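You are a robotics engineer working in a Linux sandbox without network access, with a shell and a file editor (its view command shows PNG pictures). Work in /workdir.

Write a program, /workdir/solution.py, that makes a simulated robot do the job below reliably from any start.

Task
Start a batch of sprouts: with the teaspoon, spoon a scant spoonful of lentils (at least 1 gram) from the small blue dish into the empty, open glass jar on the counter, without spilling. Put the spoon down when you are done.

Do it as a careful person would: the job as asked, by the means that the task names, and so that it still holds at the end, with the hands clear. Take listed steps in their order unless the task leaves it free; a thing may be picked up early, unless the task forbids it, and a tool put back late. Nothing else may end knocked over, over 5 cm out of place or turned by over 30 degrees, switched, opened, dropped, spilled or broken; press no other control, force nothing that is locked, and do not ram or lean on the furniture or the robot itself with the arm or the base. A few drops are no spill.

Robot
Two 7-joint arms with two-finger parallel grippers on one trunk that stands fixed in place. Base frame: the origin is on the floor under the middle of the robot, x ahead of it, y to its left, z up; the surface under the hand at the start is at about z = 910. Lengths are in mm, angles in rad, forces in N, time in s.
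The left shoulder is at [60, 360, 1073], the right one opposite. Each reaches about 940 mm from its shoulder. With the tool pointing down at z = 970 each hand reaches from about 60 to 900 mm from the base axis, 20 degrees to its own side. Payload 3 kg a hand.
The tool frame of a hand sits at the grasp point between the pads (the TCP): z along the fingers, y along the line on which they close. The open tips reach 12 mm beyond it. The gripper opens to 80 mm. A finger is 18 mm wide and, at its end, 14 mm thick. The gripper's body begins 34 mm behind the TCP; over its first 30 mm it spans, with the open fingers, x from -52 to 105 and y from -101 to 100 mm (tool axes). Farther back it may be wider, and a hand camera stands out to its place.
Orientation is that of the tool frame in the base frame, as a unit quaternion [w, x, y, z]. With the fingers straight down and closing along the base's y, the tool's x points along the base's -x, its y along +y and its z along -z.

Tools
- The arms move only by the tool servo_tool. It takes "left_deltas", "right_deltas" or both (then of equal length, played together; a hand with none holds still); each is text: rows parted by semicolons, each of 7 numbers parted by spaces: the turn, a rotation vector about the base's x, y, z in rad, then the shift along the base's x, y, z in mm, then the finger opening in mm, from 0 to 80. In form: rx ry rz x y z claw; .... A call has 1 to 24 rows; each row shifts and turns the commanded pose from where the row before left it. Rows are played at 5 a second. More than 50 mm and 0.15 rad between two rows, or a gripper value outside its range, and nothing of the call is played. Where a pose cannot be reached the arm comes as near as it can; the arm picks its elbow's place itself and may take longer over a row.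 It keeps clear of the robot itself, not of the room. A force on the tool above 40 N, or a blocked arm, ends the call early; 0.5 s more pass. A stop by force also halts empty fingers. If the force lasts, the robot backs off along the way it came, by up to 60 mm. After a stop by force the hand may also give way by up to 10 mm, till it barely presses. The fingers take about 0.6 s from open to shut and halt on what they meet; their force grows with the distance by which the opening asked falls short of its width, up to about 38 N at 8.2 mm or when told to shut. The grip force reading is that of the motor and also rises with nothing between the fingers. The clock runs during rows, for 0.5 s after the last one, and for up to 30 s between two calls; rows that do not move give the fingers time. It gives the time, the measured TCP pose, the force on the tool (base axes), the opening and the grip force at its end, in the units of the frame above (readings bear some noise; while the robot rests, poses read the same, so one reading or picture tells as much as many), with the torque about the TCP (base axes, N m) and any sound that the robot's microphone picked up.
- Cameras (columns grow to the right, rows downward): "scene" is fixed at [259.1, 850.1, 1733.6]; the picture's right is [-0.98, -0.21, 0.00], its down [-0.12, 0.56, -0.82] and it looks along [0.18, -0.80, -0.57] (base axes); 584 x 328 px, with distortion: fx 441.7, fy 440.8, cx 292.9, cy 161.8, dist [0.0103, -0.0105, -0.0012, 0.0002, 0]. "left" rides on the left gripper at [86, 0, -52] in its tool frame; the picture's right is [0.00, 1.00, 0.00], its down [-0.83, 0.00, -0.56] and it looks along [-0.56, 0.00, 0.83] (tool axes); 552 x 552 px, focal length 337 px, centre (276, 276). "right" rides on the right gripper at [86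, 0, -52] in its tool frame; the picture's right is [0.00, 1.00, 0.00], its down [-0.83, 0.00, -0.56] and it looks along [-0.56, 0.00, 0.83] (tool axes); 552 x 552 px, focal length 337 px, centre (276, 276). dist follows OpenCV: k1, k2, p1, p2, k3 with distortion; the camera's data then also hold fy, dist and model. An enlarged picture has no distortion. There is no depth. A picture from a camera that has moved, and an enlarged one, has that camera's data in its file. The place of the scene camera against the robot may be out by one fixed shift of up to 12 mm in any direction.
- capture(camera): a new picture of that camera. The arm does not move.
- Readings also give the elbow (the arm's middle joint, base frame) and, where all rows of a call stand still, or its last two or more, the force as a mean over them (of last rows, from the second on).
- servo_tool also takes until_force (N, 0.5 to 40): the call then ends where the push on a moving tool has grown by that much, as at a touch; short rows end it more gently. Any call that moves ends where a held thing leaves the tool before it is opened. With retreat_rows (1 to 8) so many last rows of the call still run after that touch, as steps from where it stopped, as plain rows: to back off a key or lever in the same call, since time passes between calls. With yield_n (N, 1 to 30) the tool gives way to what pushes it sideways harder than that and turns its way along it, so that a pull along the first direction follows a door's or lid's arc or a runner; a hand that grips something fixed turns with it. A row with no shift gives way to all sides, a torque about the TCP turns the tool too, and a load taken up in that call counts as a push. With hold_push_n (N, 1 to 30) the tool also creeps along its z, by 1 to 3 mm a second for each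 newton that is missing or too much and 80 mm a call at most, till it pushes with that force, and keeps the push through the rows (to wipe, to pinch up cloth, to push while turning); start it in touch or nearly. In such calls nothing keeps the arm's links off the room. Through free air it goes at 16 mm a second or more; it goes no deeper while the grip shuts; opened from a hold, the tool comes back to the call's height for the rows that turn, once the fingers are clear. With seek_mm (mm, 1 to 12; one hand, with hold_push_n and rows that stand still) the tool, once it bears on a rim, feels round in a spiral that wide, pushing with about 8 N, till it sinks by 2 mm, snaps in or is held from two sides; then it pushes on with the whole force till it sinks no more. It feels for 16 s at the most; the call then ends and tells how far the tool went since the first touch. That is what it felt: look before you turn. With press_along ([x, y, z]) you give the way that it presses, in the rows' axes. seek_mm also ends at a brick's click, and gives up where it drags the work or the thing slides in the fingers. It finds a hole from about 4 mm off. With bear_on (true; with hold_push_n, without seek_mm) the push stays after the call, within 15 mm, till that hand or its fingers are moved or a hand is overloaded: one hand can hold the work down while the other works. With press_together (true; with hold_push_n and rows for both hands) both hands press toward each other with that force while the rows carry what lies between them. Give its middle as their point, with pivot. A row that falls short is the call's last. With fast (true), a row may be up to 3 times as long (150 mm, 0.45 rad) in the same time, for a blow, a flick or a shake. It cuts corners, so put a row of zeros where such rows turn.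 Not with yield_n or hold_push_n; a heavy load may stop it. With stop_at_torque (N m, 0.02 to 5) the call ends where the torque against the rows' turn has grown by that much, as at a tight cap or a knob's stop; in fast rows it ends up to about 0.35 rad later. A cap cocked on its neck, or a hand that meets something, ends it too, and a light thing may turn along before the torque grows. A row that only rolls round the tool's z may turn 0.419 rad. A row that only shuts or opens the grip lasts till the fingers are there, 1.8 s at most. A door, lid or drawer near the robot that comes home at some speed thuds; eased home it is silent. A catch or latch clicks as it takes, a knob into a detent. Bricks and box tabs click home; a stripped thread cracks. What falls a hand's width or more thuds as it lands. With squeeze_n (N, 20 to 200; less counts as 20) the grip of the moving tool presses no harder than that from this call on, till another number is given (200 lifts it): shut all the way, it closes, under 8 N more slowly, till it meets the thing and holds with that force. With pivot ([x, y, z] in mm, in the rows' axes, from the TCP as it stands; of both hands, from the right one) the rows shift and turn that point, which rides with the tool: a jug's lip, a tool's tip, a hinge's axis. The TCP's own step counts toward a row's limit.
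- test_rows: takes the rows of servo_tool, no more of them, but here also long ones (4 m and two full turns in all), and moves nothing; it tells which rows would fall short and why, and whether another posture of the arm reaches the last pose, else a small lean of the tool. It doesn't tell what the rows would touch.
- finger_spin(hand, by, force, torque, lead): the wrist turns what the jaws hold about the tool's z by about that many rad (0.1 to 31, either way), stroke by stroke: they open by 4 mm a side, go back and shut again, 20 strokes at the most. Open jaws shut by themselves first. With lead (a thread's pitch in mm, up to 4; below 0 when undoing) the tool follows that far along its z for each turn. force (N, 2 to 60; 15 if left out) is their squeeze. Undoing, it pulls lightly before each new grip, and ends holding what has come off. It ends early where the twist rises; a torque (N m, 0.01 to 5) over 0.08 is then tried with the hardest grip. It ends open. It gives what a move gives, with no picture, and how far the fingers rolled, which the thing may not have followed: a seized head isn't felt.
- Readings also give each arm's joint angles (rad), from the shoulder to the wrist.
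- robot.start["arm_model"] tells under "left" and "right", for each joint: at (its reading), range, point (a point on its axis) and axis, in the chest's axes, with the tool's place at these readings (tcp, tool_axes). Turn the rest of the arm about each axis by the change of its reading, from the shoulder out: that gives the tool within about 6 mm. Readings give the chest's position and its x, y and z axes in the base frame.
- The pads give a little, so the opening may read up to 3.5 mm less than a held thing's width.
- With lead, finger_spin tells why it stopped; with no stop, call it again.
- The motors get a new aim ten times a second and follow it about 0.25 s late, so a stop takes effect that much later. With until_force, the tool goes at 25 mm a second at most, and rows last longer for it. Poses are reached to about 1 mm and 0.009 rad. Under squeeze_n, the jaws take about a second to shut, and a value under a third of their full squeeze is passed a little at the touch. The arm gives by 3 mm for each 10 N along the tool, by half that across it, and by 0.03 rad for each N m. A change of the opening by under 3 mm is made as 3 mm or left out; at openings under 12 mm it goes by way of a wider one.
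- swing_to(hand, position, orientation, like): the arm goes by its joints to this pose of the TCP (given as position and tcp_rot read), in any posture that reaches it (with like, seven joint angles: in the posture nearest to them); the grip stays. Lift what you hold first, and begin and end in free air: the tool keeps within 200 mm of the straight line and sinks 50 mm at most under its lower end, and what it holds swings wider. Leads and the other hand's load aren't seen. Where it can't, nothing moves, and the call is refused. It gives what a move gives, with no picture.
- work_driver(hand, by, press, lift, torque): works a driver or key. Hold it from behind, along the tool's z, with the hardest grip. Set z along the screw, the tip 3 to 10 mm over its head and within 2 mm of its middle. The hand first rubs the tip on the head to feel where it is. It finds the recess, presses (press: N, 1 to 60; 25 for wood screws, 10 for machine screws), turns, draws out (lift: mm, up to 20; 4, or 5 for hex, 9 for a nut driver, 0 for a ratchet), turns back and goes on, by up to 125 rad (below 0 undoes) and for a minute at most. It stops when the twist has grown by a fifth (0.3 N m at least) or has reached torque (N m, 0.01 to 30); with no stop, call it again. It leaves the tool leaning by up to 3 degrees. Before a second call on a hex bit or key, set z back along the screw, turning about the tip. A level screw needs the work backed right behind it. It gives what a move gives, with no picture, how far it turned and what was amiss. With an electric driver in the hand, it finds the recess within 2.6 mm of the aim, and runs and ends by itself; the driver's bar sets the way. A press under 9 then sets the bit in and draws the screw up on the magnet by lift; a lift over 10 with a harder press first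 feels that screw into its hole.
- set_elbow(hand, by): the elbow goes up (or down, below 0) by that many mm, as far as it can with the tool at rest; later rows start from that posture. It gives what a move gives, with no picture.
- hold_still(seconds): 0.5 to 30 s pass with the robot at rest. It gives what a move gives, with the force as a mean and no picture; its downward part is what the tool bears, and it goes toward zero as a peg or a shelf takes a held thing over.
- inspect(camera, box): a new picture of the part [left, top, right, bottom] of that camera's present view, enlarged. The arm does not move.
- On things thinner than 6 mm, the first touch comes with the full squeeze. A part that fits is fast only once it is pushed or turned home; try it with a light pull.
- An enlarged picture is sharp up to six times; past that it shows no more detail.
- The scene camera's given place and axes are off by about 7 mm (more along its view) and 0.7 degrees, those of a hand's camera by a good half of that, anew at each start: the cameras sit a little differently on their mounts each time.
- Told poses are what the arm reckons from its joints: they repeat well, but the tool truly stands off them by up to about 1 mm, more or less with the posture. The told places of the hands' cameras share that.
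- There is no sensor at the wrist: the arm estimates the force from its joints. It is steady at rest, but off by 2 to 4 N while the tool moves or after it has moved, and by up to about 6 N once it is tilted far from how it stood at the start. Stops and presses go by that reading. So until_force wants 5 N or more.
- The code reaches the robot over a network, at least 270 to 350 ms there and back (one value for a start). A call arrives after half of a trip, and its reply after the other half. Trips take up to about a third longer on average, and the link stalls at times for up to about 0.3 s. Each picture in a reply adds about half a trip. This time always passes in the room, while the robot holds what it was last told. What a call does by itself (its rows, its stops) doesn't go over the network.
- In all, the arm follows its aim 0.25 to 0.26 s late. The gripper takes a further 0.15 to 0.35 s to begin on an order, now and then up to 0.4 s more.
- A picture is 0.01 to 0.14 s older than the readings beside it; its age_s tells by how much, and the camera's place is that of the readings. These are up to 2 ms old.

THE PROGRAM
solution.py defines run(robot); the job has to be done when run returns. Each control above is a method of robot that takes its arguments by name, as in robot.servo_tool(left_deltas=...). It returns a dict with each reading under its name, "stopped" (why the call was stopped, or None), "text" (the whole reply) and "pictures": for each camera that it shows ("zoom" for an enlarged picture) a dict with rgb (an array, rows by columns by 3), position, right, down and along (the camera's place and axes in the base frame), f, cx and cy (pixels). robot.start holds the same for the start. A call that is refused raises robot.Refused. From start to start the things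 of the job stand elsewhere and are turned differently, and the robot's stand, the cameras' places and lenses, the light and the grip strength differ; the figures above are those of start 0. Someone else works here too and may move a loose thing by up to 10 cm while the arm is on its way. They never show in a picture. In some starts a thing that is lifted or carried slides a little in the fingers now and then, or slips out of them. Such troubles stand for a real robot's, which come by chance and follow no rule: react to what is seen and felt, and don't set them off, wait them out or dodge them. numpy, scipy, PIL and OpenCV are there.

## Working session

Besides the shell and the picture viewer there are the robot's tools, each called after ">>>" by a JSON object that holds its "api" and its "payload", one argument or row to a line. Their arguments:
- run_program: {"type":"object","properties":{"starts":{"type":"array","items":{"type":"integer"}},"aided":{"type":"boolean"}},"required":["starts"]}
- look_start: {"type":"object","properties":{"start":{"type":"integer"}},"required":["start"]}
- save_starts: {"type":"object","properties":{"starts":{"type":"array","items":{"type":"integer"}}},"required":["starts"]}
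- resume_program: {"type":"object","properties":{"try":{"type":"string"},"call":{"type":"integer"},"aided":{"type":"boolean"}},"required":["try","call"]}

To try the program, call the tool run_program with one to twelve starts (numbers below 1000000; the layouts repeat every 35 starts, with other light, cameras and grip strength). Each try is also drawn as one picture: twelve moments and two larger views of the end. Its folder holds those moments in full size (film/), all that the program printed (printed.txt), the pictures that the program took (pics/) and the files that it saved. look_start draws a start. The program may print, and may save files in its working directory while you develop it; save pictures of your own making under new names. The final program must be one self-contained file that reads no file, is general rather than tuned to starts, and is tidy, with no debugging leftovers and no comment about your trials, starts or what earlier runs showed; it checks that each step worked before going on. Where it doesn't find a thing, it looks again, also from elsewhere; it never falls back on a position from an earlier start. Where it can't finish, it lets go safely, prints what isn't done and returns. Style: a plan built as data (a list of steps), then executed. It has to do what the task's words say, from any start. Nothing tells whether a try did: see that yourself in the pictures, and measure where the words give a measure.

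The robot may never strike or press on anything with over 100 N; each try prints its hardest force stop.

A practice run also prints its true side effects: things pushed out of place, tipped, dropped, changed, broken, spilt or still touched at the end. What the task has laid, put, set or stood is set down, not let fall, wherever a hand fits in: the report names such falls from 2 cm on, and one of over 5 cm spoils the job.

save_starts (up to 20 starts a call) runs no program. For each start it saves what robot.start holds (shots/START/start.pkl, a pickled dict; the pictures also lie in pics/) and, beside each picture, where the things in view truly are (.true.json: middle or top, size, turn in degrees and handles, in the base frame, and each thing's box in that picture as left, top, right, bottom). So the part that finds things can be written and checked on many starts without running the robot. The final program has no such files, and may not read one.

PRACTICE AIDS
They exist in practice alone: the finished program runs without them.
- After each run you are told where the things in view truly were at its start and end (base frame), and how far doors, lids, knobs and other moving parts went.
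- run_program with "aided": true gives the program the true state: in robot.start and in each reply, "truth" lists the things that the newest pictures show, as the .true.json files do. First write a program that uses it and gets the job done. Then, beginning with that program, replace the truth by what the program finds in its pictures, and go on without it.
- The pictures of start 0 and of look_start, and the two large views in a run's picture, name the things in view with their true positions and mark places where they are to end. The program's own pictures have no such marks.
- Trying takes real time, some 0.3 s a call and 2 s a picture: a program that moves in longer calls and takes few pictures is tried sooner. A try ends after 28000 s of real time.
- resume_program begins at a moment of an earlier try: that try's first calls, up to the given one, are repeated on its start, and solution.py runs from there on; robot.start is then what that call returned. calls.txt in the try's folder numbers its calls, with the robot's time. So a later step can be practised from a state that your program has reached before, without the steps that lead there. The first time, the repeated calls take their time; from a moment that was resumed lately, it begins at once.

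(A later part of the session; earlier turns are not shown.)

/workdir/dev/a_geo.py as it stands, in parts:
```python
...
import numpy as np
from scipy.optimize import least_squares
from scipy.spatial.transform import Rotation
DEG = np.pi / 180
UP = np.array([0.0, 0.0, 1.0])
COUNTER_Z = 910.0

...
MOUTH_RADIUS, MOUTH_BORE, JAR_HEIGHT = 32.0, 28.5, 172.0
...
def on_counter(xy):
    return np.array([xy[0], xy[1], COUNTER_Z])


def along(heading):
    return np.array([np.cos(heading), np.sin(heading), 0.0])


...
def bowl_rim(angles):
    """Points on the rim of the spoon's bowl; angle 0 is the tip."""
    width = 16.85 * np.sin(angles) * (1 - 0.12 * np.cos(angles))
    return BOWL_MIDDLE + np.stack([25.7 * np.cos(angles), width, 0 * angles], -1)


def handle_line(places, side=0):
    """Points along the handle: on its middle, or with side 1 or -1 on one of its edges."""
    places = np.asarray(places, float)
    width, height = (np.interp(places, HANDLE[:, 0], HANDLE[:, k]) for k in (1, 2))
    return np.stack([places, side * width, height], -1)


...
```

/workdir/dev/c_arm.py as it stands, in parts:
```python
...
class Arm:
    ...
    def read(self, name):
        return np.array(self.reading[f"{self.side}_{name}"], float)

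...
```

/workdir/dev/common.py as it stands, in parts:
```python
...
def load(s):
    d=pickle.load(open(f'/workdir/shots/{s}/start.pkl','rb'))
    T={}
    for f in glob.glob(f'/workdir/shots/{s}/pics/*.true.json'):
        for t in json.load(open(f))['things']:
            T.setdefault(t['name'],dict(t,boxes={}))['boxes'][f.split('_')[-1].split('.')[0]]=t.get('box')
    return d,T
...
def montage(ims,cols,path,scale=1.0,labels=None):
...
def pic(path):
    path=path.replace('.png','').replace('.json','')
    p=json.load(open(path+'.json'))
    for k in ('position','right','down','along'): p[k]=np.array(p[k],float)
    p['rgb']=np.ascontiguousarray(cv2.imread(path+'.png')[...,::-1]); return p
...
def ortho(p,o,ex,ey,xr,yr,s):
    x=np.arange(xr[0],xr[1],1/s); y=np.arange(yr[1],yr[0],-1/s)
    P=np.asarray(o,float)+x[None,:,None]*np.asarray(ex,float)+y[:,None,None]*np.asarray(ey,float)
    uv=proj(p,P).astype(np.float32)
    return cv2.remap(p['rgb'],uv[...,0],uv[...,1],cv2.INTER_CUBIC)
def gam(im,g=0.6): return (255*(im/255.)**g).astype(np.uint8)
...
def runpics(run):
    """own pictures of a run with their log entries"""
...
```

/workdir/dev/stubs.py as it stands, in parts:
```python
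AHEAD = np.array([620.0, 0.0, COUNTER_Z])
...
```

>>> {"api": "run_program", "payload": {
  "starts": [1,3,6,10,12,19,22,25,28,30,31,16],
  "aided": true
}}

```text
start 1: the program ran to its end; ended at 261 s after 114 calls; force stops 0; side effects: none; picture: runs/017_start1/film.png
truly, at the start (base frame, mm): teaspoon middle [584.0, -150.0, 917.0], turned -54.0 degrees; lentil dish middle [657.0, 6.0, 933.0], turned 19.0 degrees; mason jar middle [619.0, 136.0, 996.0], turned 12.0 degrees; kitchen scale tare button middle [668.0, -421.0, 929.0], slid to -0.0 (shut 0.0, open 2.0); radish seed dish middle [780.0, -190.0, 933.0], turned -90.0 degrees; kitchen scale middle [750.0, -360.0, 919.0], turned -86.0 degrees; rag middle [768.0, 382.0, 915.0], its own corners [[625.0, 459.0, 911.0], [724.0, 245.0, 911.0], [875.0, 289.0, 924.0], [686.0, 431.0, 914.0]], 61% lying open; radish seed pouch middle [870.0, 264.0, 973.0]
truly, at the end (base frame, mm): teaspoon middle [554.0, -232.0, 917.0], turned 24.0 degrees; lentil dish middle [657.0, 6.0, 933.0], turned 19.0 degrees; mason jar middle [619.0, 136.0, 996.0], turned 12.0 degrees; mesh lid middle [800.0, 50.0, 919.0], turned -90.0 degrees; radish seed pouch middle [870.0, 264.0, 973.0]; rag middle [768.0, 382.0, 915.0], its own corners [[625.0, 459.0, 911.0], [724.0, 245.0, 911.0], [875.0, 289.0, 924.0], [686.0, 431.0, 914.0]], 61% lying open; radish seed dish middle [780.0, -190.0, 933.0], turned -90.0 degrees; measuring cup middle [930.0, -85.0, 936.0], turned 10.0 degrees
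truly, parts that move: kitchen scale tare button slides from 0 (shut) to 2 (open) mm: -0 at the start, -0 to -0 on the way, -0 at the end; dial turns from 0 (shut) to 355 (open) degrees: 0 at the start, 0 to 0 on the way, 0 at the end
lay the spoon within easy reach: the spoon slipped out of the fingers
take the spoon: the spoon is no longer where it was
take the spoon: the arm fell short

start 3: the program ran to its end; ended at 135 s after 64 calls; force stops 0; side effects: none; picture: runs/017_start3/film.png
truly, at the start (base frame, mm): teaspoon middle [678.0, -78.0, 917.0], turned 50.0 degrees; lentil dish middle [694.0, 75.0, 933.0], turned -1.0 degrees; mason jar middle [637.0, 196.0, 996.0], turned 103.0 degrees; rag middle [818.0, 432.0, 915.0], its own corners [[675.0, 509.0, 911.0], [774.0, 295.0, 911.0], [925.0, 339.0, 924.0], [736.0, 481.0, 914.0]], 61% lying open; radish seed pouch middle [920.0, 314.0, 973.0]
truly, at the end (base frame, mm): teaspoon middle [580.0, -70.0, 917.0], turned 28.0 degrees; lentil dish middle [694.0, 75.0, 933.0], turned -1.0 degrees; mason jar middle [637.0, 196.0, 996.0], turned 103.0 degrees; mesh lid middle [850.0, 100.0, 919.0], turned -90.0 degrees; radish seed pouch middle [920.0, 314.0, 973.0]; rag middle [818.0, 432.0, 915.0], its own corners [[675.0, 509.0, 911.0], [774.0, 295.0, 911.0], [925.0, 339.0, 924.0], [736.0, 481.0, 914.0]], 61% lying open; radish seed dish middle [830.0, -140.0, 933.0], turned -90.0 degrees
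truly, parts that move: kitchen scale tare button slides from 0 (shut) to 2 (open) mm: -0 at the start, -0 to -0 on the way, -0 at the end; dial turns from 0 (shut) to 355 (open) degrees: 0 at the start, 0 to 0 on the way, 0 at the end
take the spoon: the spoon is no longer where it was

start 6: the program ran to its end; ended at 105 s after 49 calls; force stops 0; side effects: none; picture: runs/017_start6/film.png
truly, at the start (base frame, mm): teaspoon middle [580.0, -140.0, 917.0], turned 0.0 degrees; lentil dish middle [579.0, 19.0, 933.0], turned -130.0 degrees; mason jar middle [628.0, 151.0, 996.0], turned -101.0 degrees; radish seed pouch middle [870.0, 264.0, 973.0]; rag middle [768.0, 382.0, 915.0], its own corners [[625.0, 459.0, 911.0], [724.0, 245.0, 911.0], [875.0, 289.0, 924.0], [686.0, 431.0, 914.0]], 61% lying open; radish seed dish middle [780.0, -190.0, 933.0], turned -90.0 degrees; mesh lid middle [800.0, 50.0, 919.0], turned -90.0 degrees; kitchen scale tare button middle [668.0, -421.0, 929.0], slid to -0.0 (shut 0.0, open 2.0); kitchen scale middle [750.0, -360.0, 919.0], turned -86.0 degrees
truly, at the end (base frame, mm): teaspoon middle [580.0, -139.0, 917.0], turned 0.0 degrees; lentil dish middle [579.0, 19.0, 933.0], turned -130.0 degrees; mason jar middle [628.0, 151.0, 996.0], turned -101.0 degrees; mesh lid middle [800.0, 50.0, 919.0], turned -90.0 degrees; radish seed pouch middle [870.0, 264.0, 973.0]; rag middle [768.0, 382.0, 915.0], its own corners [[625.0, 459.0, 911.0], [724.0, 245.0, 911.0], [875.0, 289.0, 924.0], [686.0, 431.0, 914.0]], 61% lying open; radish seed dish middle [780.0, -190.0, 933.0], turned -90.0 degrees; measuring cup middle [930.0, -85.0, 936.0], turned 10.0 degrees
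truly, parts that move: kitchen scale tare button slides from 0 (shut) to 2 (open) mm: -0 at the start, -0 to -0 on the way, -0 at the end

start 10: the program ran to its end; ended at 179 s after 80 calls; force stops 0; side effects: none; picture: runs/017_start10/film.png
truly, at the start (base frame, mm): teaspoon middle [641.0, -170.0, 917.0], turned 152.0 degrees; lentil dish middle [656.0, -35.0, 933.0], turned -87.0 degrees; mason jar middle [629.0, 83.0, 996.0], turned 99.0 degrees; rag middle [768.0, 332.0, 915.0], its own corners [[625.0, 409.0, 911.0], [724.0, 195.0, 911.0], [875.0, 239.0, 924.0], [686.0, 381.0, 914.0]], 61% lying open; radish seed pouch middle [870.0, 214.0, 973.0]; kitchen scale tare button middle [668.0, -471.0, 929.0], slid to -0.0 (shut 0.0, open 2.0); mesh lid middle [800.0, 0.0, 919.0], turned -90.0 degrees
truly, at the end (base frame, mm): teaspoon middle [584.0, -140.0, 917.0], turned 17.0 degrees; lentil dish middle [656.0, -35.0, 933.0], turned -87.0 degrees; mason jar middle [629.0, 83.0, 996.0], turned 99.0 degrees; mesh lid middle [800.0, 0.0, 919.0], turned -90.0 degrees; radish seed pouch middle [870.0, 214.0, 973.0]; rag middle [768.0, 332.0, 915.0], its own corners [[625.0, 409.0, 911.0], [724.0, 195.0, 911.0], [875.0, 239.0, 924.0], [686.0, 381.0, 914.0]], 61% lying open; radish seed dish middle [780.0, -240.0, 933.0], turned -90.0 degrees; measuring cup middle [930.0, -135.0, 936.0], turned 10.0 degrees
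truly, parts that move: kitchen scale tare button slides from 0 (shut) to 2 (open) mm: -0 at the start, -0 to -0 on the way, -0 at the end; dial turns from 0 (shut) to 355 (open) degrees: 0 at the start, 0 to 0 on the way, 0 at the end
take the spoon: the spoon is no longer where it was

start 12: the program ran to its end; ended at 121 s after 55 calls; force stops 0; side effects: teaspoon is still touched; something was spilt; picture: runs/017_start12/film.png
truly, at the start (base frame, mm): teaspoon middle [657.0, -158.0, 917.0], turned -100.0 degrees; lentil dish middle [684.0, -11.0, 933.0], turned 66.0 degrees; mason jar middle [716.0, 123.0, 996.0], turned 164.0 degrees; radish seed dish middle [830.0, -240.0, 933.0], turned -90.0 degrees
truly, at the end (base frame, mm): teaspoon middle [738.0, 43.0, 1104.0], turned 69.0 degrees; lentil dish middle [684.0, -11.0, 933.0], turned 66.0 degrees; mason jar middle [716.0, 123.0, 996.0], turned 164.0 degrees; mesh lid middle [850.0, 0.0, 919.0], turned -90.0 degrees; radish seed pouch middle [920.0, 214.0, 973.0]; measuring cup middle [980.0, -135.0, 936.0], turned 10.0 degrees; radish seed dish middle [830.0, -240.0, 933.0], turned -90.0 degrees; rag middle [818.0, 332.0, 915.0], its own corners [[675.0, 409.0, 911.0], [774.0, 195.0, 911.0], [925.0, 239.0, 924.0], [736.0, 381.0, 914.0]], 61% lying open; pea seed pouch middle [1070.0, 116.0, 973.0]
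truly, parts that move: kitchen scale tare button slides from 0 (shut) to 2 (open) mm: -0 at the start, -0 to -0 on the way, -0 at the end
tip them into the jar: the arm fell short
tip them into the jar: the arm fell short
tip them into the jar: the arm fell short
tip them into the jar: the arm fell short
tip them into the jar: the arm fell short
tip them into the jar: the arm fell short
tip them into the jar: the arm fell short
tip them into the jar: the arm fell short

start 19: the program ran to its end; ended at 105 s after 49 calls; force stops 0; side effects: none; picture: runs/017_start19/film.png
truly, at the start (base frame, mm): teaspoon middle [577.0, -123.0, 917.0], turned 18.0 degrees; lentil dish middle [621.0, 50.0, 933.0], turned -159.0 degrees; mason jar middle [520.0, 199.0, 996.0], turned -80.0 degrees; kitchen scale tare button middle [618.0, -371.0, 929.0], slid to -0.0 (shut 0.0, open 2.0); radish seed pouch middle [820.0, 314.0, 973.0]; kitchen scale middle [700.0, -310.0, 919.0], turned -86.0 degrees; mesh lid middle [750.0, 100.0, 919.0], turned -90.0 degrees; radish seed dish middle [730.0, -140.0, 933.0], turned -90.0 degrees; rag middle [718.0, 432.0, 915.0], its own corners [[575.0, 509.0, 911.0], [674.0, 295.0, 911.0], [825.0, 339.0, 924.0], [636.0, 481.0, 914.0]], 61% lying open
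truly, at the end (base frame, mm): teaspoon middle [568.0, -126.0, 917.0], turned 18.0 degrees; lentil dish middle [621.0, 50.0, 933.0], turned -159.0 degrees; mason jar middle [520.0, 199.0, 996.0], turned -80.0 degrees; mesh lid middle [750.0, 100.0, 919.0], turned -90.0 degrees; radish seed pouch middle [820.0, 314.0, 973.0]; rag middle [718.0, 432.0, 915.0], its own corners [[575.0, 509.0, 911.0], [674.0, 295.0, 911.0], [825.0, 339.0, 924.0], [636.0, 481.0, 914.0]], 61% lying open
truly, parts that move: kitchen scale tare button slides from 0 (shut) to 2 (open) mm: -0 at the start, -0 to -0 on the way, -0 at the end; dial turns from 0 (shut) to 355 (open) degrees: 0 at the start, 0 to 0 on the way, 0 at the end

start 22: the program ran to its end; ended at 269 s after 124 calls; force stops 0; side effects: none; picture: runs/017_start22/film.png
truly, at the start (base frame, mm): teaspoon middle [530.0, -90.0, 917.0], turned 0.0 degrees; lentil dish middle [619.0, 5.0, 933.0], turned 46.0 degrees; mason jar middle [541.0, 196.0, 996.0], turned -43.0 degrees; radish seed dish middle [730.0, -140.0, 933.0], turned -90.0 degrees; kitchen scale tare button middle [618.0, -371.0, 929.0], slid to -0.0 (shut 0.0, open 2.0)
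truly, at the end (base frame, mm): teaspoon middle [492.0, -78.0, 917.0], turned 20.0 degrees; lentil dish middle [619.0, 5.0, 933.0], turned 46.0 degrees; mason jar middle [541.0, 196.0, 996.0], turned -43.0 degrees; mesh lid middle [750.0, 100.0, 919.0], turned -90.0 degrees; radish seed pouch middle [820.0, 314.0, 973.0]; rag middle [718.0, 432.0, 915.0], its own corners [[575.0, 509.0, 911.0], [674.0, 295.0, 911.0], [825.0, 339.0, 924.0], [636.0, 481.0, 914.0]], 61% lying open; radish seed dish middle [730.0, -140.0, 933.0], turned -90.0 degrees
truly, parts that move: kitchen scale tare button slides from 0 (shut) to 2 (open) mm: -0 at the start, -0 to -0 on the way, -0 at the end
take the spoon: the spoon is no longer where it was
take the spoon: the spoon slipped out of the fingers
scoop lentils from the dish: the spoon slipped out of the fingers

start 25: the program ran to its end; ended at 146 s after 70 calls; force stops 0; side effects: none; picture: runs/017_start25/film.png
truly, at the start (base frame, mm): teaspoon middle [544.0, -169.0, 917.0], turned 40.0 degrees; lentil dish middle [592.0, -31.0, 933.0], turned -76.0 degrees; mason jar middle [609.0, 123.0, 996.0], turned -155.0 degrees; radish seed dish middle [730.0, -240.0, 933.0], turned -90.0 degrees; kitchen scale middle [700.0, -410.0, 919.0], turned -86.0 degrees; kitchen scale tare button middle [618.0, -471.0, 929.0], slid to -0.0 (shut 0.0, open 2.0)
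truly, at the end (base frame, mm): teaspoon middle [535.0, -176.0, 917.0], turned 39.0 degrees; lentil dish middle [592.0, -31.0, 933.0], turned -76.0 degrees; mason jar middle [609.0, 123.0, 996.0], turned -155.0 degrees; mesh lid middle [750.0, 0.0, 919.0], turned -90.0 degrees; radish seed pouch middle [820.0, 214.0, 973.0]; rag middle [718.0, 332.0, 915.0], its own corners [[575.0, 409.0, 911.0], [674.0, 195.0, 911.0], [825.0, 239.0, 924.0], [636.0, 381.0, 914.0]], 61% lying open; measuring cup middle [880.0, -135.0, 936.0], turned 10.0 degrees; kitchen scale tare button middle [618.0, -471.0, 929.0], slid to -0.0 (shut 0.0, open 2.0); pea seed pouch middle [970.0, 116.0, 973.0]; radish seed dish middle [730.0, -240.0, 933.0], turned -90.0 degrees
truly, parts that move: kitchen scale tare button slides from 0 (shut) to 2 (open) mm: -0 at the start, -0 to -0 on the way, -0 at the end; seed cupboard drawer slides from 0 (shut) to 475 (open) mm: 0 at the start, 0 to 0 on the way, 0 at the end
take the spoon: the spoon slipped out of the fingers

start 28: the program ran to its end; ended at 142 s after 63 calls; force stops 0; side effects: none; picture: runs/017_start28/film.png
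truly, at the start (base frame, mm): teaspoon middle [535.0, -200.0, 917.0], turned -29.0 degrees; lentil dish middle [531.0, -71.0, 933.0], turned 143.0 degrees; mason jar middle [523.0, 93.0, 996.0], turned 58.0 degrees; radish seed pouch middle [820.0, 214.0, 973.0]; rag middle [718.0, 332.0, 915.0], its own corners [[575.0, 409.0, 911.0], [674.0, 195.0, 911.0], [825.0, 239.0, 924.0], [636.0, 381.0, 914.0]], 61% lying open; radish seed dish middle [730.0, -240.0, 933.0], turned -90.0 degrees; kitchen scale tare button middle [618.0, -471.0, 929.0], slid to -0.0 (shut 0.0, open 2.0); kitchen scale middle [700.0, -410.0, 919.0], turned -86.0 degrees; mesh lid middle [750.0, 0.0, 919.0], turned -90.0 degrees
truly, at the end (base frame, mm): teaspoon middle [537.0, -200.0, 917.0], turned 20.0 degrees; lentil dish middle [531.0, -71.0, 933.0], turned 143.0 degrees; mason jar middle [523.0, 93.0, 996.0], turned 58.0 degrees; mesh lid middle [750.0, 0.0, 919.0], turned -90.0 degrees; radish seed pouch middle [820.0, 214.0, 973.0]; rag middle [718.0, 332.0, 915.0], its own corners [[575.0, 409.0, 911.0], [674.0, 195.0, 911.0], [825.0, 239.0, 924.0], [636.0, 381.0, 914.0]], 61% lying open; kitchen scale tare button middle [618.0, -471.0, 929.0], slid to -0.0 (shut 0.0, open 2.0)
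truly, parts that move: kitchen scale tare button slides from 0 (shut) to 2 (open) mm: -0 at the start, -0 to -0 on the way, -0 at the end

start 30: the program ran to its end; ended at 107 s after 49 calls; force stops 0; side effects: none; picture: runs/017_start30/film.png
truly, at the start (base frame, mm): teaspoon middle [583.0, -213.0, 917.0], turned -15.0 degrees; lentil dish middle [616.0, -20.0, 933.0], turned -84.0 degrees; mason jar middle [595.0, 111.0, 996.0], turned 94.0 degrees; kitchen scale tare button middle [618.0, -471.0, 929.0], slid to -0.0 (shut 0.0, open 2.0); radish seed dish middle [730.0, -240.0, 933.0], turned -90.0 degrees; kitchen scale middle [700.0, -410.0, 919.0], turned -86.0 degrees
truly, at the end (base frame, mm): teaspoon middle [580.0, -210.0, 917.0], turned -15.0 degrees; lentil dish middle [616.0, -20.0, 933.0], turned -84.0 degrees; mason jar middle [595.0, 111.0, 996.0], turned 94.0 degrees; mesh lid middle [750.0, 0.0, 919.0], turned -90.0 degrees; radish seed pouch middle [820.0, 214.0, 973.0]; rag middle [718.0, 332.0, 915.0], its own corners [[575.0, 409.0, 911.0], [674.0, 195.0, 911.0], [825.0, 239.0, 924.0], [636.0, 381.0, 914.0]], 61% lying open; measuring cup middle [880.0, -135.0, 936.0], turned 10.0 degrees; kitchen scale tare button middle [618.0, -471.0, 929.0], slid to -0.0 (shut 0.0, open 2.0); radish seed dish middle [730.0, -240.0, 933.0], turned -90.0 degrees; pea seed pouch middle [970.0, 116.0, 973.0]
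truly, parts that move: kitchen scale tare button slides from 0 (shut) to 2 (open) mm: -0 at the start, -0 to -0 on the way, -0 at the end; dial turns from 0 (shut) to 355 (open) degrees: 0 at the start, 0 to 0 on the way, 0 at the end

start 31: the program ran to its end; ended at 219 s after 107 calls; force stops 0; side effects: none; picture: runs/017_start31/film.png
truly, at the start (base frame, mm): teaspoon middle [590.0, -185.0, 917.0], turned 67.0 degrees; lentil dish middle [620.0, -50.0, 933.0], turned -90.0 degrees; mason jar middle [632.0, 79.0, 996.0], turned 94.0 degrees; kitchen scale tare button middle [668.0, -471.0, 929.0], slid to -0.0 (shut 0.0, open 2.0); kitchen scale middle [750.0, -410.0, 919.0], turned -86.0 degrees; radish seed dish middle [780.0, -240.0, 933.0], turned -90.0 degrees
truly, at the end (base frame, mm): teaspoon middle [548.0, -197.0, 917.0], turned 20.0 degrees; lentil dish middle [620.0, -50.0, 933.0], turned -90.0 degrees; mason jar middle [632.0, 79.0, 996.0], turned 94.0 degrees; mesh lid middle [800.0, 0.0, 919.0], turned -90.0 degrees; radish seed pouch middle [870.0, 214.0, 973.0]; rag middle [768.0, 332.0, 915.0], its own corners [[625.0, 409.0, 911.0], [724.0, 195.0, 911.0], [875.0, 239.0, 924.0], [686.0, 381.0, 914.0]], 61% lying open; radish seed dish middle [780.0, -240.0, 933.0], turned -90.0 degrees; measuring cup middle [930.0, -135.0, 936.0], turned 10.0 degrees
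truly, parts that move: kitchen scale tare button slides from 0 (shut) to 2 (open) mm: -0 at the start, -0 to -0 on the way, -0 at the end
take the spoon: the spoon slipped out of the fingers
take the spoon: the spoon slipped out of the fingers

start 16: the program ran to its end; ended at 379 s after 183 calls; force stops 0; side effects: none; picture: runs/017_start16/film.png
truly, at the start (base frame, mm): teaspoon middle [649.0, -160.0, 917.0], turned -134.0 degrees; lentil dish middle [630.0, -20.0, 933.0], turned 92.0 degrees; mason jar middle [603.0, 169.0, 996.0], turned -103.0 degrees; radish seed dish middle [780.0, -190.0, 933.0], turned -90.0 degrees
truly, at the end (base frame, mm): teaspoon middle [478.0, -164.0, 917.0], turned 21.0 degrees; lentil dish middle [630.0, -20.0, 933.0], turned 92.0 degrees; mason jar middle [603.0, 169.0, 996.0], turned -103.0 degrees; mesh lid middle [800.0, 50.0, 919.0], turned -90.0 degrees; radish seed pouch middle [870.0, 264.0, 973.0]; rag middle [768.0, 382.0, 915.0], its own corners [[625.0, 459.0, 911.0], [724.0, 245.0, 911.0], [875.0, 289.0, 924.0], [686.0, 431.0, 914.0]], 61% lying open
truly, parts that move: kitchen scale tare button slides from 0 (shut) to 2 (open) mm: -0 at the start, -0 to -0 on the way, -0 at the end; dial turns from 0 (shut) to 355 (open) degrees: 0 at the start, 0 to 0 on the way, 0 at the end
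lay the spoon within easy reach: the spoon is no longer where it was
lay the spoon within easy reach: the spoon slipped out of the fingers
take the spoon: the arm fell short
take the spoon: the spoon slipped out of the fingers
put the spoon down: the spoon is not where it was laid
put the spoon down: the spoon slipped out of the fingers
```

```bash
cd /workdir/dev
cat > stops.py <<'EOF'
import sys,pickle,glob,numpy as np
for d in sorted(glob.glob(f'/workdir/runs/{sys.argv[1]}*')):
    L=pickle.load(open(d+'/log.pkl','rb'))
    for i,e in enumerate(L):
        r=e['reading']; st=r.get('stopped')
        back = i+1<len(L) and L[i+1]['tags'][-1]in('set_claw','let_go') 
        if e['call']=='servo_tool' and e['tags'][-1]not in('set_claw','let_go') and (back or (st and 'feel' not in e['tags'])):
            print(d.split('_')[-1],i,'/'.join(e['tags'][::-1]),(st or '')[:25],np.round(r['left_position']).astype(int),np.round(r['left_joint angles'],1),r['left_opening'])
EOF
python3 stops.py 017
cat > ends.py <<'EOF'
import sys
from common import *
ims=[];lab=[]
for d in sorted(glob.glob(f'/workdir/runs/{sys.argv[1]}*')):
    n=d.split('/')[-1]; L=runpics(n)
    sc=[e for e in L if e['tag'].startswith('scoop')][-2:]
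    w=[e for e in L if e['tag'].startswith('withdraw')][-1:]
    row=[cv2.resize(pic(e['file'])['rgb'][80:300,206:346],None,fx=1.2,fy=1.2) for e in sc]+[cv2.resize(pic(e['file'])['rgb'][60:492,60:492],(264,264),interpolation=cv2.INTER_AREA) for e in w]
    ims.append(gam(np.hstack(row),0.8)); lab.append(n)
montage(ims,3,'/tmp/m1.png',1,lab)
EOF
python3 ends.py 017
```

```text
start1 17 lay_out_spoon/move/play stopped in row 11 (right  [ 400  521 1300] [-0.1 -0.5 -0.3  2.  -0.1  1.7 -1.3] 79.9
start1 62 take_spoon/grasp/move/play  [ 530 -241  966] [ 0.7  0.9  0.6  1.2 -1.2  1.3 -1.2] 30.0
start16 34 lay_out_spoon/move/play stopped in row 12 (right  [ 401  521 1300] [-0.3 -0.5 -0.1  2.  -0.   1.7 -1.4] 80.0
start16 59 take_spoon/grasp/travel/move/play  [ 562 -134 1121] [ 0.6  1.   0.6  0.4 -0.4  2.   0.2] 30.4
start16 80 take_spoon/move/play stopped in row 5 (left ha [ 546 -142  976] [ 0.4  0.6  0.6  1.7 -1.2  1.1 -1.2] 0.0
start16 152 put_down/travel/move/play stopped in row 7 (left ha [ 529 -147 1108] [ 0.6  0.4  0.4  1.6 -0.9  1.2 -1.4] 0.0
start22 35 take_spoon/move/play stopped in row 6 (left ha [441 -15 980] [ 0.3 -0.   0.5  2.5 -1.3  0.4 -1.3] 0.0
start22 58 scoop/move/play stopped in row 13 (left h [ 541  -56 1028] [ 0.4  0.4  0.5  1.8 -0.8  1.2 -1.2] 0.0
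start25 19 take_spoon/move/play stopped in row 6 (left ha [ 521 -188  988] [ 0.8  0.7  0.4  1.3 -1.   1.4 -1.1] 0.0
start31 33 take_spoon/move/play stopped in row 6 (left ha [ 560 -194  983] [ 0.7  0.7  0.4  1.4 -1.1  1.1 -1.3] 0.0
start31 55 take_spoon/move/play stopped in row 8 (left ha [ 553 -197  998] [ 0.7  0.6  0.4  1.5 -1.   1.1 -1.3] 0.0
```

View /tmp/m1.png

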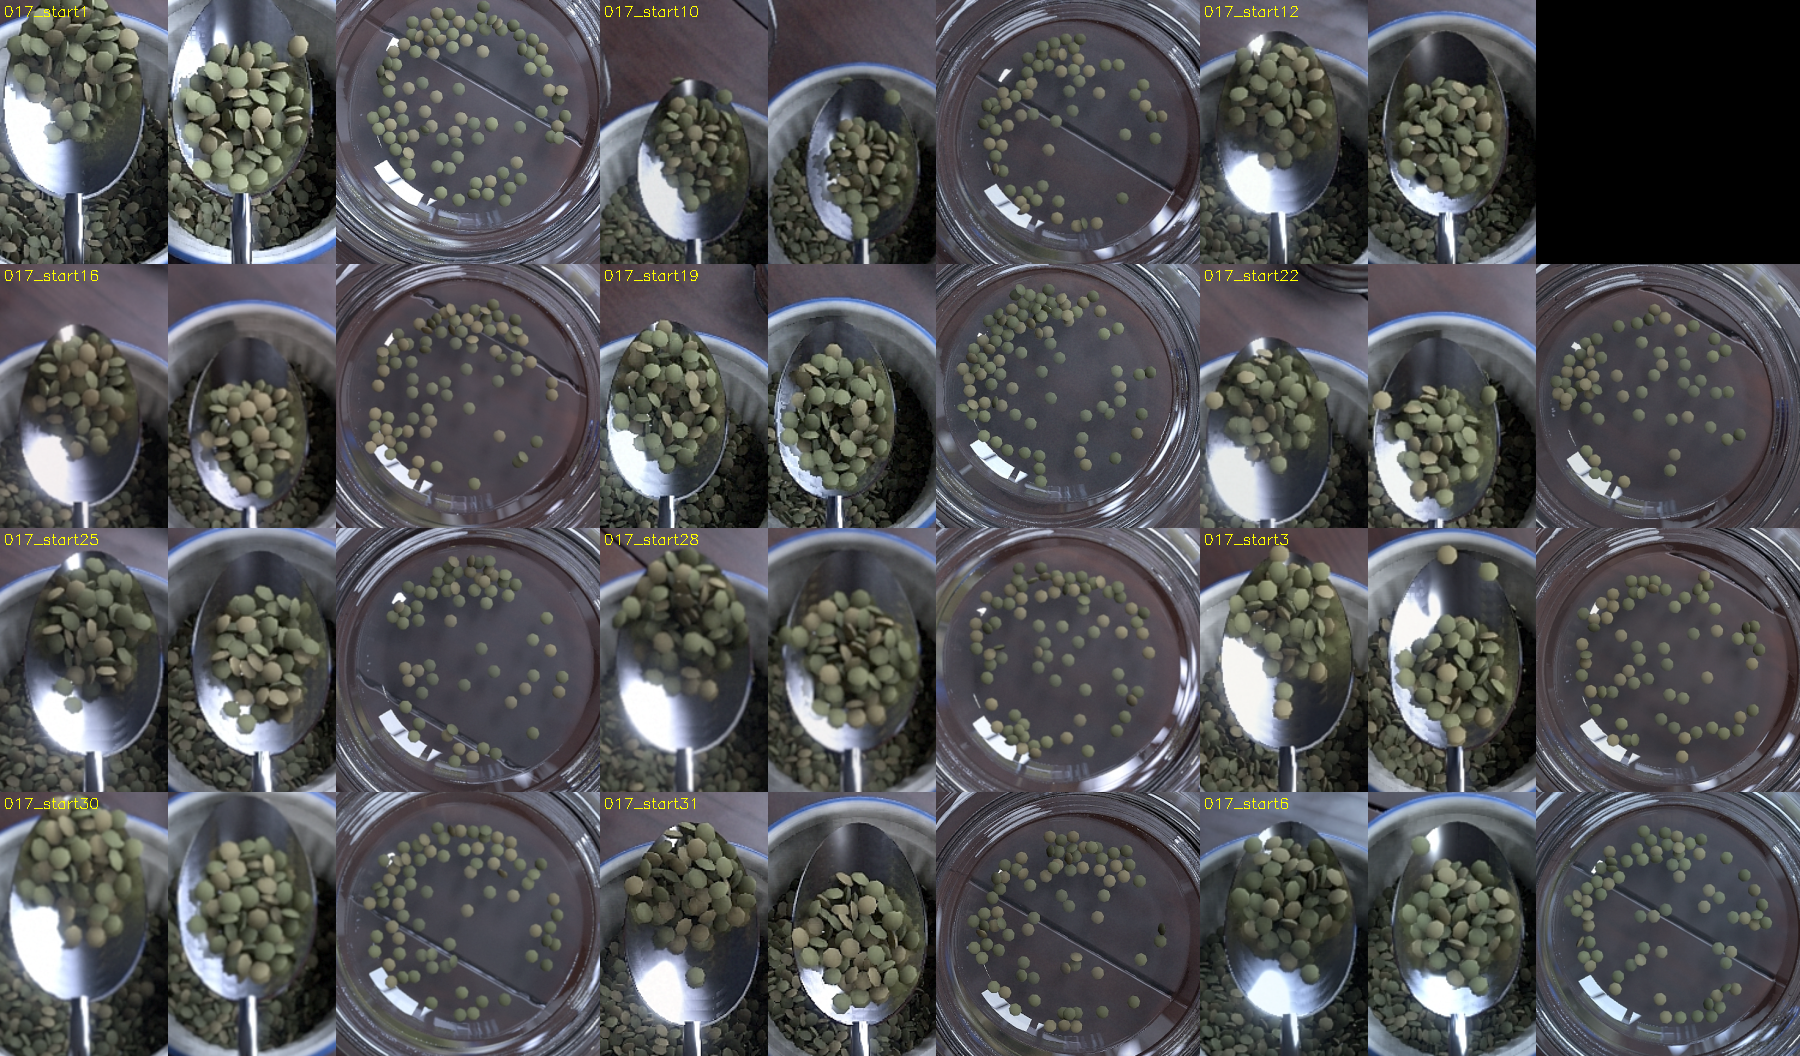

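```bash
cd /workdir/dev; python3 - <<'EOF'
import pickle,numpy as np
for s,rng in ((1,range(59,64)),(16,list(range(52,61))+list(range(126,134)))):
    L=pickle.load(open(f'../runs/017_start{s}/log.pkl','rb'))
    for i in rng:
        e=L[i]; r=e['reading']; t=e['truth']['teaspoon']
        print(s,i,'/'.join(e['tags'][::-1]),r['clock'],r['left_position'],r['left_tcp_rot'],r['left_opening'],t['centre'],t['yaw'],t['tilt'])
EOF
```

```text
1 59 survey/look 138.0 [544.8, -24.6, 1273.3] [-0.057, 0.925, 0.161, 0.34] 79.9 [557.0, -232.0, 917.0] 24.0 0
1 60 take_spoon/grasp/travel/move/play 141.8 [530.3, -240.8, 1045.6] [-0.071, 0.918, 0.196, 0.338] 30.0 [557.0, -232.0, 917.0] 24.0 0
1 61 take_spoon/grasp/look 141.8 [530.3, -240.8, 1045.6] [-0.071, 0.918, 0.196, 0.338] 30.0 [557.0, -232.0, 917.0] 24.0 0
1 62 take_spoon/grasp/move/play 146.6 [530.4, -240.7, 965.6] [-0.071, 0.918, 0.196, 0.338] 30.0 [557.0, -232.0, 917.0] 24.0 0
1 63 set_claw/play 147.7 [530.6, -240.6, 965.9] [-0.07, 0.918, 0.195, 0.337] 30.0 [557.0, -232.0, 917.0] 24.0 0
16 52 lay_out_spoon/grasp/set_claw/play 116.2 [576.9, -127.5, 929.5] [-0.001, 0.687, 0.727, -0.002] 4.5 [577.0, -134.0, 917.0] -87.0 1
16 53 lay_out_spoon/move/play 121.7 [571.1, -133.7, 941.4] [0.0, -0.175, 0.985, -0.002] 4.4 [575.0, -132.0, 928.0] 20.0 3
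16 54 lay_out_spoon/lay/move/play 123.3 [571.6, -133.7, 949.9] [0.0, -0.174, 0.985, -0.003] 4.4 [576.0, -132.0, 937.0] 20.0 3
16 55 lay_out_spoon/lay/feel/play 125.5 [571.2, -133.9, 930.9] [0.003, -0.174, 0.985, -0.002] 4.4 [576.0, -132.0, 918.0] 20.0 2
16 56 lay_out_spoon/lay/set_claw/play 127.0 [571.3, -133.7, 930.1] [0.002, -0.178, 0.984, -0.002] 30.4 [575.0, -132.0, 917.0] 20.0 0
16 57 lay_out_spoon/lay/move/play 129.7 [570.8, -133.3, 1050.1] [0.002, -0.178, 0.984, -0.002] 30.4 [575.0, -132.0, 917.0] 20.0 0
16 58 lay_out_spoon/lay/look 129.7 [570.8, -133.3, 1050.1] [0.002, -0.178, 0.984, -0.002] 30.4 [575.0, -132.0, 917.0] 20.0 0
16 59 take_spoon/grasp/travel/move/play 133.9 [561.6, -134.5, 1121.1] [-0.11, 0.345, 0.931, 0.04] 30.4 [575.0, -132.0, 917.0] 20.0 0
16 60 set_claw/play 134.9 [561.7, -134.4, 1120.9] [-0.11, 0.345, 0.931, 0.04] 30.4 [575.0, -132.0, 917.0] 20.0 0
16 126 put_down/lay/feel/play 272.1 [542.1, -141.8, 930.5] [-0.058, 0.925, 0.165, 0.339] 4.9 [556.0, -137.0, 917.0] 20.0 0
16 127 put_down/lay/set_claw/play 273.5 [542.2, -141.7, 930.5] [-0.058, 0.925, 0.165, 0.339] 29.9 [556.0, -137.0, 917.0] 20.0 0
16 128 put_down/lay/move/play 276.1 [542.7, -141.4, 1050.7] [-0.058, 0.925, 0.165, 0.339] 29.9 [556.0, -137.0, 917.0] 20.0 0
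16 129 put_down/lay/look 276.1 [542.7, -141.4, 1050.7] [-0.058, 0.925, 0.165, 0.339] 29.9 [556.0, -137.0, 917.0] 20.0 0
16 130 set_claw/play 277.8 [542.7, -141.3, 1050.6] [-0.058, 0.925, 0.165, 0.339] 29.9 [556.0, -137.0, 917.0] 20.0 0
16 131 set_claw/play 278.9 [542.7, -141.4, 1050.6] [-0.058, 0.925, 0.165, 0.339] 29.9 [556.0, -137.0, 917.0] 20.0 0
16 132 survey/travel/move/play 281.1 [542.5, -141.4, 1050.8] [-0.058, 0.925, 0.165, 0.339] 29.9 [556.0, -137.0, 917.0] 20.0 0
16 133 survey/travel/move/play 286.8 [460.9, 56.0, 1303.1] [-0.047, 0.188, 0.981, 0.007] 79.7 [556.0, -137.0, 917.0] 20.0 0
```

```bash
cd /workdir/dev
python3 - <<'EOF'
from common import *
ims=[]
for run in ('017_start30','017_start3','017_start31','017_start25'):
    L=runpics(run)
    e=[e for e in L if e['tag'].startswith('scoop')][-3]; p=pic(e['file']); c=np.array(e['truth']['lentil dish']['centre']); c[2]=956
    a=ortho(p,c,[1,0,0],[0,1,0],(-55,55),(-55,55),3.6)
    P=[e for e in L if e['tag'].startswith('pour')]
    row=[a]
    for e in P[:2]:
        p=pic(e['file']); c=np.array(e['truth']['mason jar']['centre']); c[2]=1082
        row.append(ortho(p,c,[1,0,0],[0,1,0],(-55,55),(-55,55),3.6))
    ims.append(gam(np.vstack(row),0.8))
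montage(ims,4,'/tmp/m1.png')
EOF
```

```text
(no output)
```

View /tmp/m1.png

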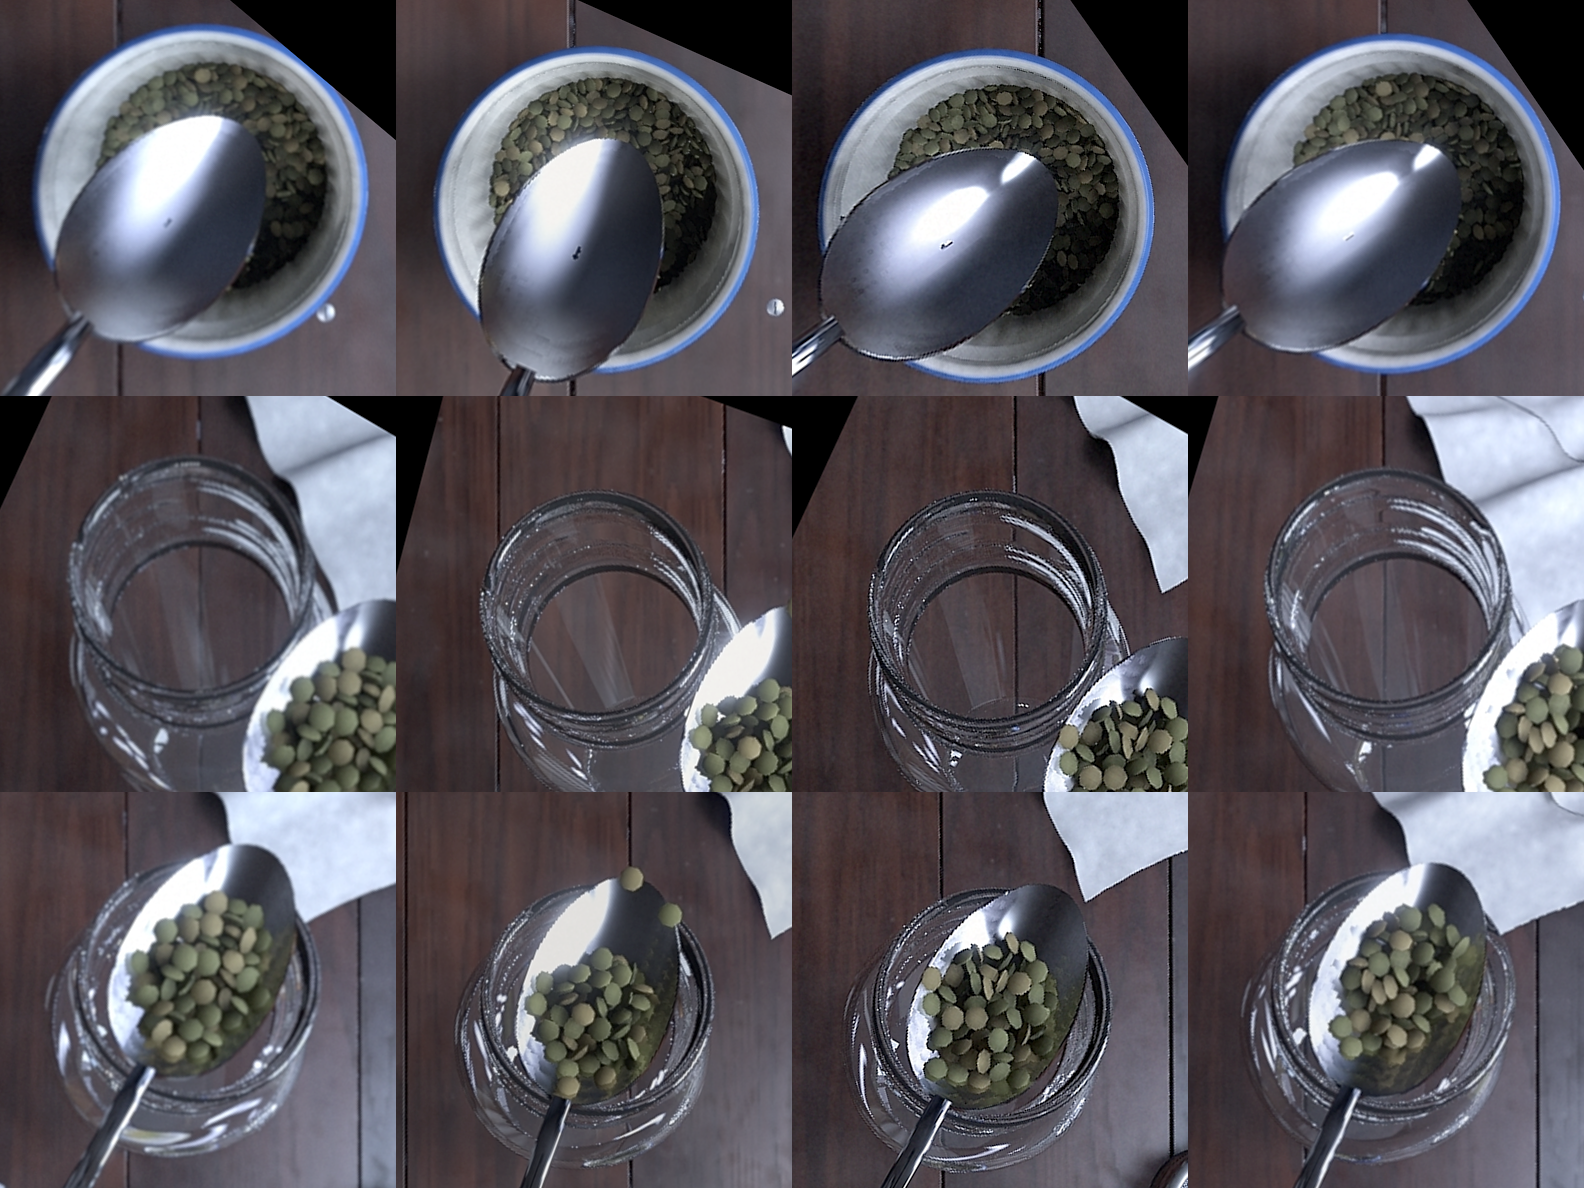

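```bash
cd /workdir/dev; cat > b_vision.py <<'EOF'
# -------------------------------------------------------------------------------------- vision
# Things are found by their outlines: short strokes in space that should lie on edges in a picture.

def strokes(points):
    return np.stack([points[:-1], points[1:]], 1)


def ring(radius, height):
    return strokes(np.array([along(angle) * radius + UP * height for angle in np.linspace(0, 2 * np.pi, 121)]))


BOWL_OUTLINE = strokes(bowl_rim(np.linspace(-170, 170, 91) * DEG))
HANDLE_OUTLINE = np.vstack([strokes(handle_line(np.arange(-70, 17, 1.5), side)) for side in (1, -1)])
MOUTH_RINGS = [np.vstack([ring(radius, height) for radius in radii]) for height, radii in
               [(JAR_HEIGHT - 1, (MOUTH_BORE, 30.2, MOUTH_RADIUS)), (162, (29, 33)), (152, (29, 33))]]

CELL = 1.25   # mm for each cell of a plan view


def edge_field(rgb, blur):
    """The direction across edges as a complex number at twice its angle, and their strength over the grain."""
    smooth = cv2.GaussianBlur(np.log(rgb.astype(np.float32) + 25), (0, 0), blur)
    slope = cv2.Scharr(smooth, cv2.CV_32F, 1, 0) + 1j * cv2.Scharr(smooth, cv2.CV_32F, 0, 1)
    field = (slope ** 2).sum(-1)
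    strength = np.sqrt(np.abs(field)) + 1e-6
    seen = strength[rgb.any(-1)]
    return field / strength ** 2, strength / (np.median(seen) if seen.size else 1.0)


class Picture:
    """A picture with its camera."""

    def __init__(self, shot):
        self.rgb = np.ascontiguousarray(shot["rgb"], np.uint8)
        self.place = np.array(shot["position"], float)
        self.axes = np.array([shot["right"], shot["down"], shot["along"]], float)
        self.focal = shot["f"]
        self.centre = np.array([shot["cx"], shot["cy"]]) - 0.5
        direction, strength = edge_field(self.rgb, 1.0)
        edges = direction * strength / (strength + 4)
        self.edges = np.dstack([edges.real, edges.imag]).astype(np.float32)
        red, green, blue = cv2.split(cv2.GaussianBlur(self.rgb.astype(np.float32), (0, 0), 0.7))
        self.blueness = (blue - red) / (blue + red + 30)
        self.greenness = (green - blue) / (green + blue + 30)

    def project(self, points):
        local = (points - self.place) @ self.axes.T
        return self.centre + self.focal * local[..., :2] / np.maximum(local[..., 2:], 1.0)

    def sample(self, image, points):
        """Values of an image where points fall on it; 0 outside."""
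        pixels = self.project(points).astype(np.float32).reshape(-1, points.shape[-2], 2)
        return cv2.remap(image, pixels, None, cv2.INTER_LINEAR).reshape(points.shape[:-1] + image.shape[2:])

    def agreement(self, outline):
        """How well an outline lies on edges: about 0 by chance, 1 at best."""
        run = np.diff(self.project(outline), axis=-2)[..., 0, :] @ [1, 1j]
        edges = self.sample(self.edges, outline.mean(-2)) @ [1, 1j]
        return -(edges * run.conj() / run).real.mean(-1)


class Area:
    """A rectangle of the counter, in cells, in which outlines are sought."""

    def __init__(self, middle, reach):
        spans = [np.arange(-half, half, CELL) for half in np.broadcast_to(reach, 2) + 75.0]
        shifts = np.stack(np.meshgrid(*spans, [0.0]), -1)[:, :, 0]
        self.points = on_counter(middle) + shifts
        self.inside = (np.abs(shifts[..., :2]) <= reach).all(-1)

    def spectrum(self, picture, height):
        """Fourier transform of the edges in a plan view of what is at this height."""
        points = self.points + UP * height
        pixels_per_cell = CELL * picture.focal / max(picture.place[2] - COUNTER_Z - height, 50)
        plan = picture.sample(cv2.GaussianBlur(picture.rgb, (0, 0), 0.4 * pixels_per_cell), points)
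        direction, strength = edge_field(plan, 0.6)
        seen = cv2.erode(plan.any(-1).astype(np.uint8), np.ones((7, 7)))
        return fft.fft2((direction * seen * strength ** 2 / (strength ** 2 + 9)).astype(np.complex64))

    def match(self, spectra, outline):
        """For each plan view, how well the outline fits at each cell."""
        run = (outline[:, 1, :2] - outline[:, 0, :2]) @ [1, 1j]
        columns, rows = np.round(outline.mean(1)[:, :2] / CELL).astype(int).T
        stencil = np.zeros(self.inside.shape, np.complex64)
        np.add.at(stencil, (rows, columns), -run / run.conj() / len(run))
        return fft.ifft2(spectra * fft.fft2(stencil).conj()).real * self.inside

    def match_rings(self, pictures, rings):
        return np.mean([self.match([self.spectrum(picture, outline[0, 0, 2]) for picture in pictures], outline)
                        for outline in rings], 0)

    def peak(self, scores):
        cell = np.unravel_index(np.argmax(scores), scores.shape)
        return self.points[cell], scores[cell]


def pooled(scores):
    """Scores of several pictures together, allowing for cameras that are a few mm out."""
    if len(scores) == 1:
        return scores[0]
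    reach = cv2.getStructuringElement(cv2.MORPH_ELLIPSE, (11, 11))
    return cv2.blur(np.mean([cv2.dilate(score, reach) for score in scores], 0), (3, 3))


def climb(score, steps):
    """The values near zero at which a score is highest, and that score."""
    simplex = np.vstack([np.zeros(len(steps)), np.diag(steps)])
    best = minimize(lambda values: -score(values), simplex[0], method="Nelder-Mead",
                    options={"initial_simplex": simplex, "xatol": 0.01, "fatol": 1e-4})
    return best.x, -best.fun


EOF
sed -i 's/^from scipy.optimize import least_squares/from scipy import fft\nfrom scipy.optimize import minimize/; s/^COUNTER_Z = 910.0/COUNTER_Z = 910.0\nAHEAD = np.array([620.0, 0.0, COUNTER_Z])   # middle of the part of the counter that both hands reach/' a_geo.py
cat > vt.py <<'EOF'
exec(open('/workdir/dev/a_geo.py').read()); exec(open('/workdir/dev/b_vision.py').read())
from common import load,pic,runpics,montage,gam,ortho
import glob,time,sys,pickle
np.set_printoptions(suppress=True,linewidth=200,precision=2)
def allruns(*pats): return [d.split('/')[-1] for p in pats for d in sorted(glob.glob(f'/workdir/runs/{p}*'))]
def foot(e,n): return on_counter(e['truth'][n]['centre'])
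def P(e): return Picture(pic(e['file']))
def surveys(run):
    L=runpics(run); out=[]; cur=[]
    for e in L+[dict(tag='')]:
        if e['tag'].startswith('survey'): cur.append(e)
        elif cur: out.append(cur); cur=[]
    return out
EOF
cat > t1.py <<'EOF'
from vt import *
A=Area(AHEAD,(280,420)); print(A.inside.shape)
def peaks(m,n=3):
    m=m.copy(); o=[]
    for k in range(n):
        p,s=A.peak(m); o.append((p,s)); m[np.linalg.norm(A.points-p,axis=-1)<50]=0
    return o
for run in allruns('016','017'):
    S=surveys(run)[0]; pics=[P(e) for e in S]; t=time.time(); e=S[-1]
    m=A.match_rings(pics,[np.vstack([ring(45,46),ring(40,46)])]); o=run+' dish'
    def name(p):
        n=min(e['truth'],key=lambda n:np.linalg.norm(foot(e,n)-p)); return f"{n[:6]}{np.linalg.norm(foot(e,n)-p):.0f}"
    for p,s in peaks(pooled(m),4): o+=f' {name(p)}:{s:.2f}'
    m=A.match_rings(pics,MOUTH_RINGS); o+=' | jar'
    for p,s in peaks(pooled(m),2): o+=f' {name(p)}:{s:.2f}'
    print(o,round(time.time()-t,1))
EOF
python3 t1.py
```

```text
(792, 568)
016_start14 dish radish5:0.87 lentil3:0.85 measur39:0.43 mesh l29:0.26 | jar mason 4:0.37 lentil11:0.30 1.0
016_start33 dish lentil2:0.80 radish2:0.79 radish148:0.41 mesh l22:0.26 | jar mason 3:0.36 lentil27:0.29 1.0
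017_start1 dish radish3:0.76 lentil2:0.73 radish151:0.34 mason 7:0.28 | jar mason 6:0.45 lentil18:0.33 1.0
017_start10 dish teaspo152:0.83 lentil6:0.70 mesh l175:0.34 mesh l21:0.24 | jar mason 8:0.33 lentil18:0.27 1.1
017_start12 dish lentil2:0.78 radish5:0.73 mesh l36:0.26 mason 19:0.23 | jar mason 2:0.35 lentil24:0.29 1.1
017_start16 dish radish1:0.91 lentil2:0.84 radish144:0.42 mason 11:0.31 | jar mason 5:0.35 lentil23:0.32 1.1
017_start19 dish radish2:0.88 lentil1:0.77 measur43:0.35 mesh l21:0.22 | jar lentil14:0.31 mason 8:0.31 1.0
017_start22 dish radish2:0.86 lentil2:0.83 measur45:0.40 mason 9:0.26 | jar mason 7:0.32 lentil21:0.28 0.9
017_start25 dish lentil6:0.84 radish8:0.79 radish149:0.45 mesh l24:0.29 | jar mason 2:0.34 lentil1:0.33 1.1
017_start28 dish radish5:0.84 lentil5:0.83 radish141:0.45 mesh l23:0.25 | jar mason 3:0.35 lentil14:0.32 1.1
017_start3 dish teaspo169:0.88 lentil4:0.84 mason 15:0.29 mesh l32:0.29 | jar mason 5:0.44 lentil47:0.30 1.1
017_start30 dish lentil3:0.87 radish5:0.83 radish145:0.44 mesh l27:0.25 | jar mason 3:0.35 lentil5:0.33 1.0
017_start31 dish radish8:0.80 lentil6:0.78 radish145:0.31 mesh l25:0.26 | jar mason 2:0.40 lentil10:0.30 1.1
017_start6 dish radish4:0.89 lentil4:0.84 radish147:0.38 mesh l33:0.28 | jar mason 4:0.40 lentil9:0.33 1.0
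```

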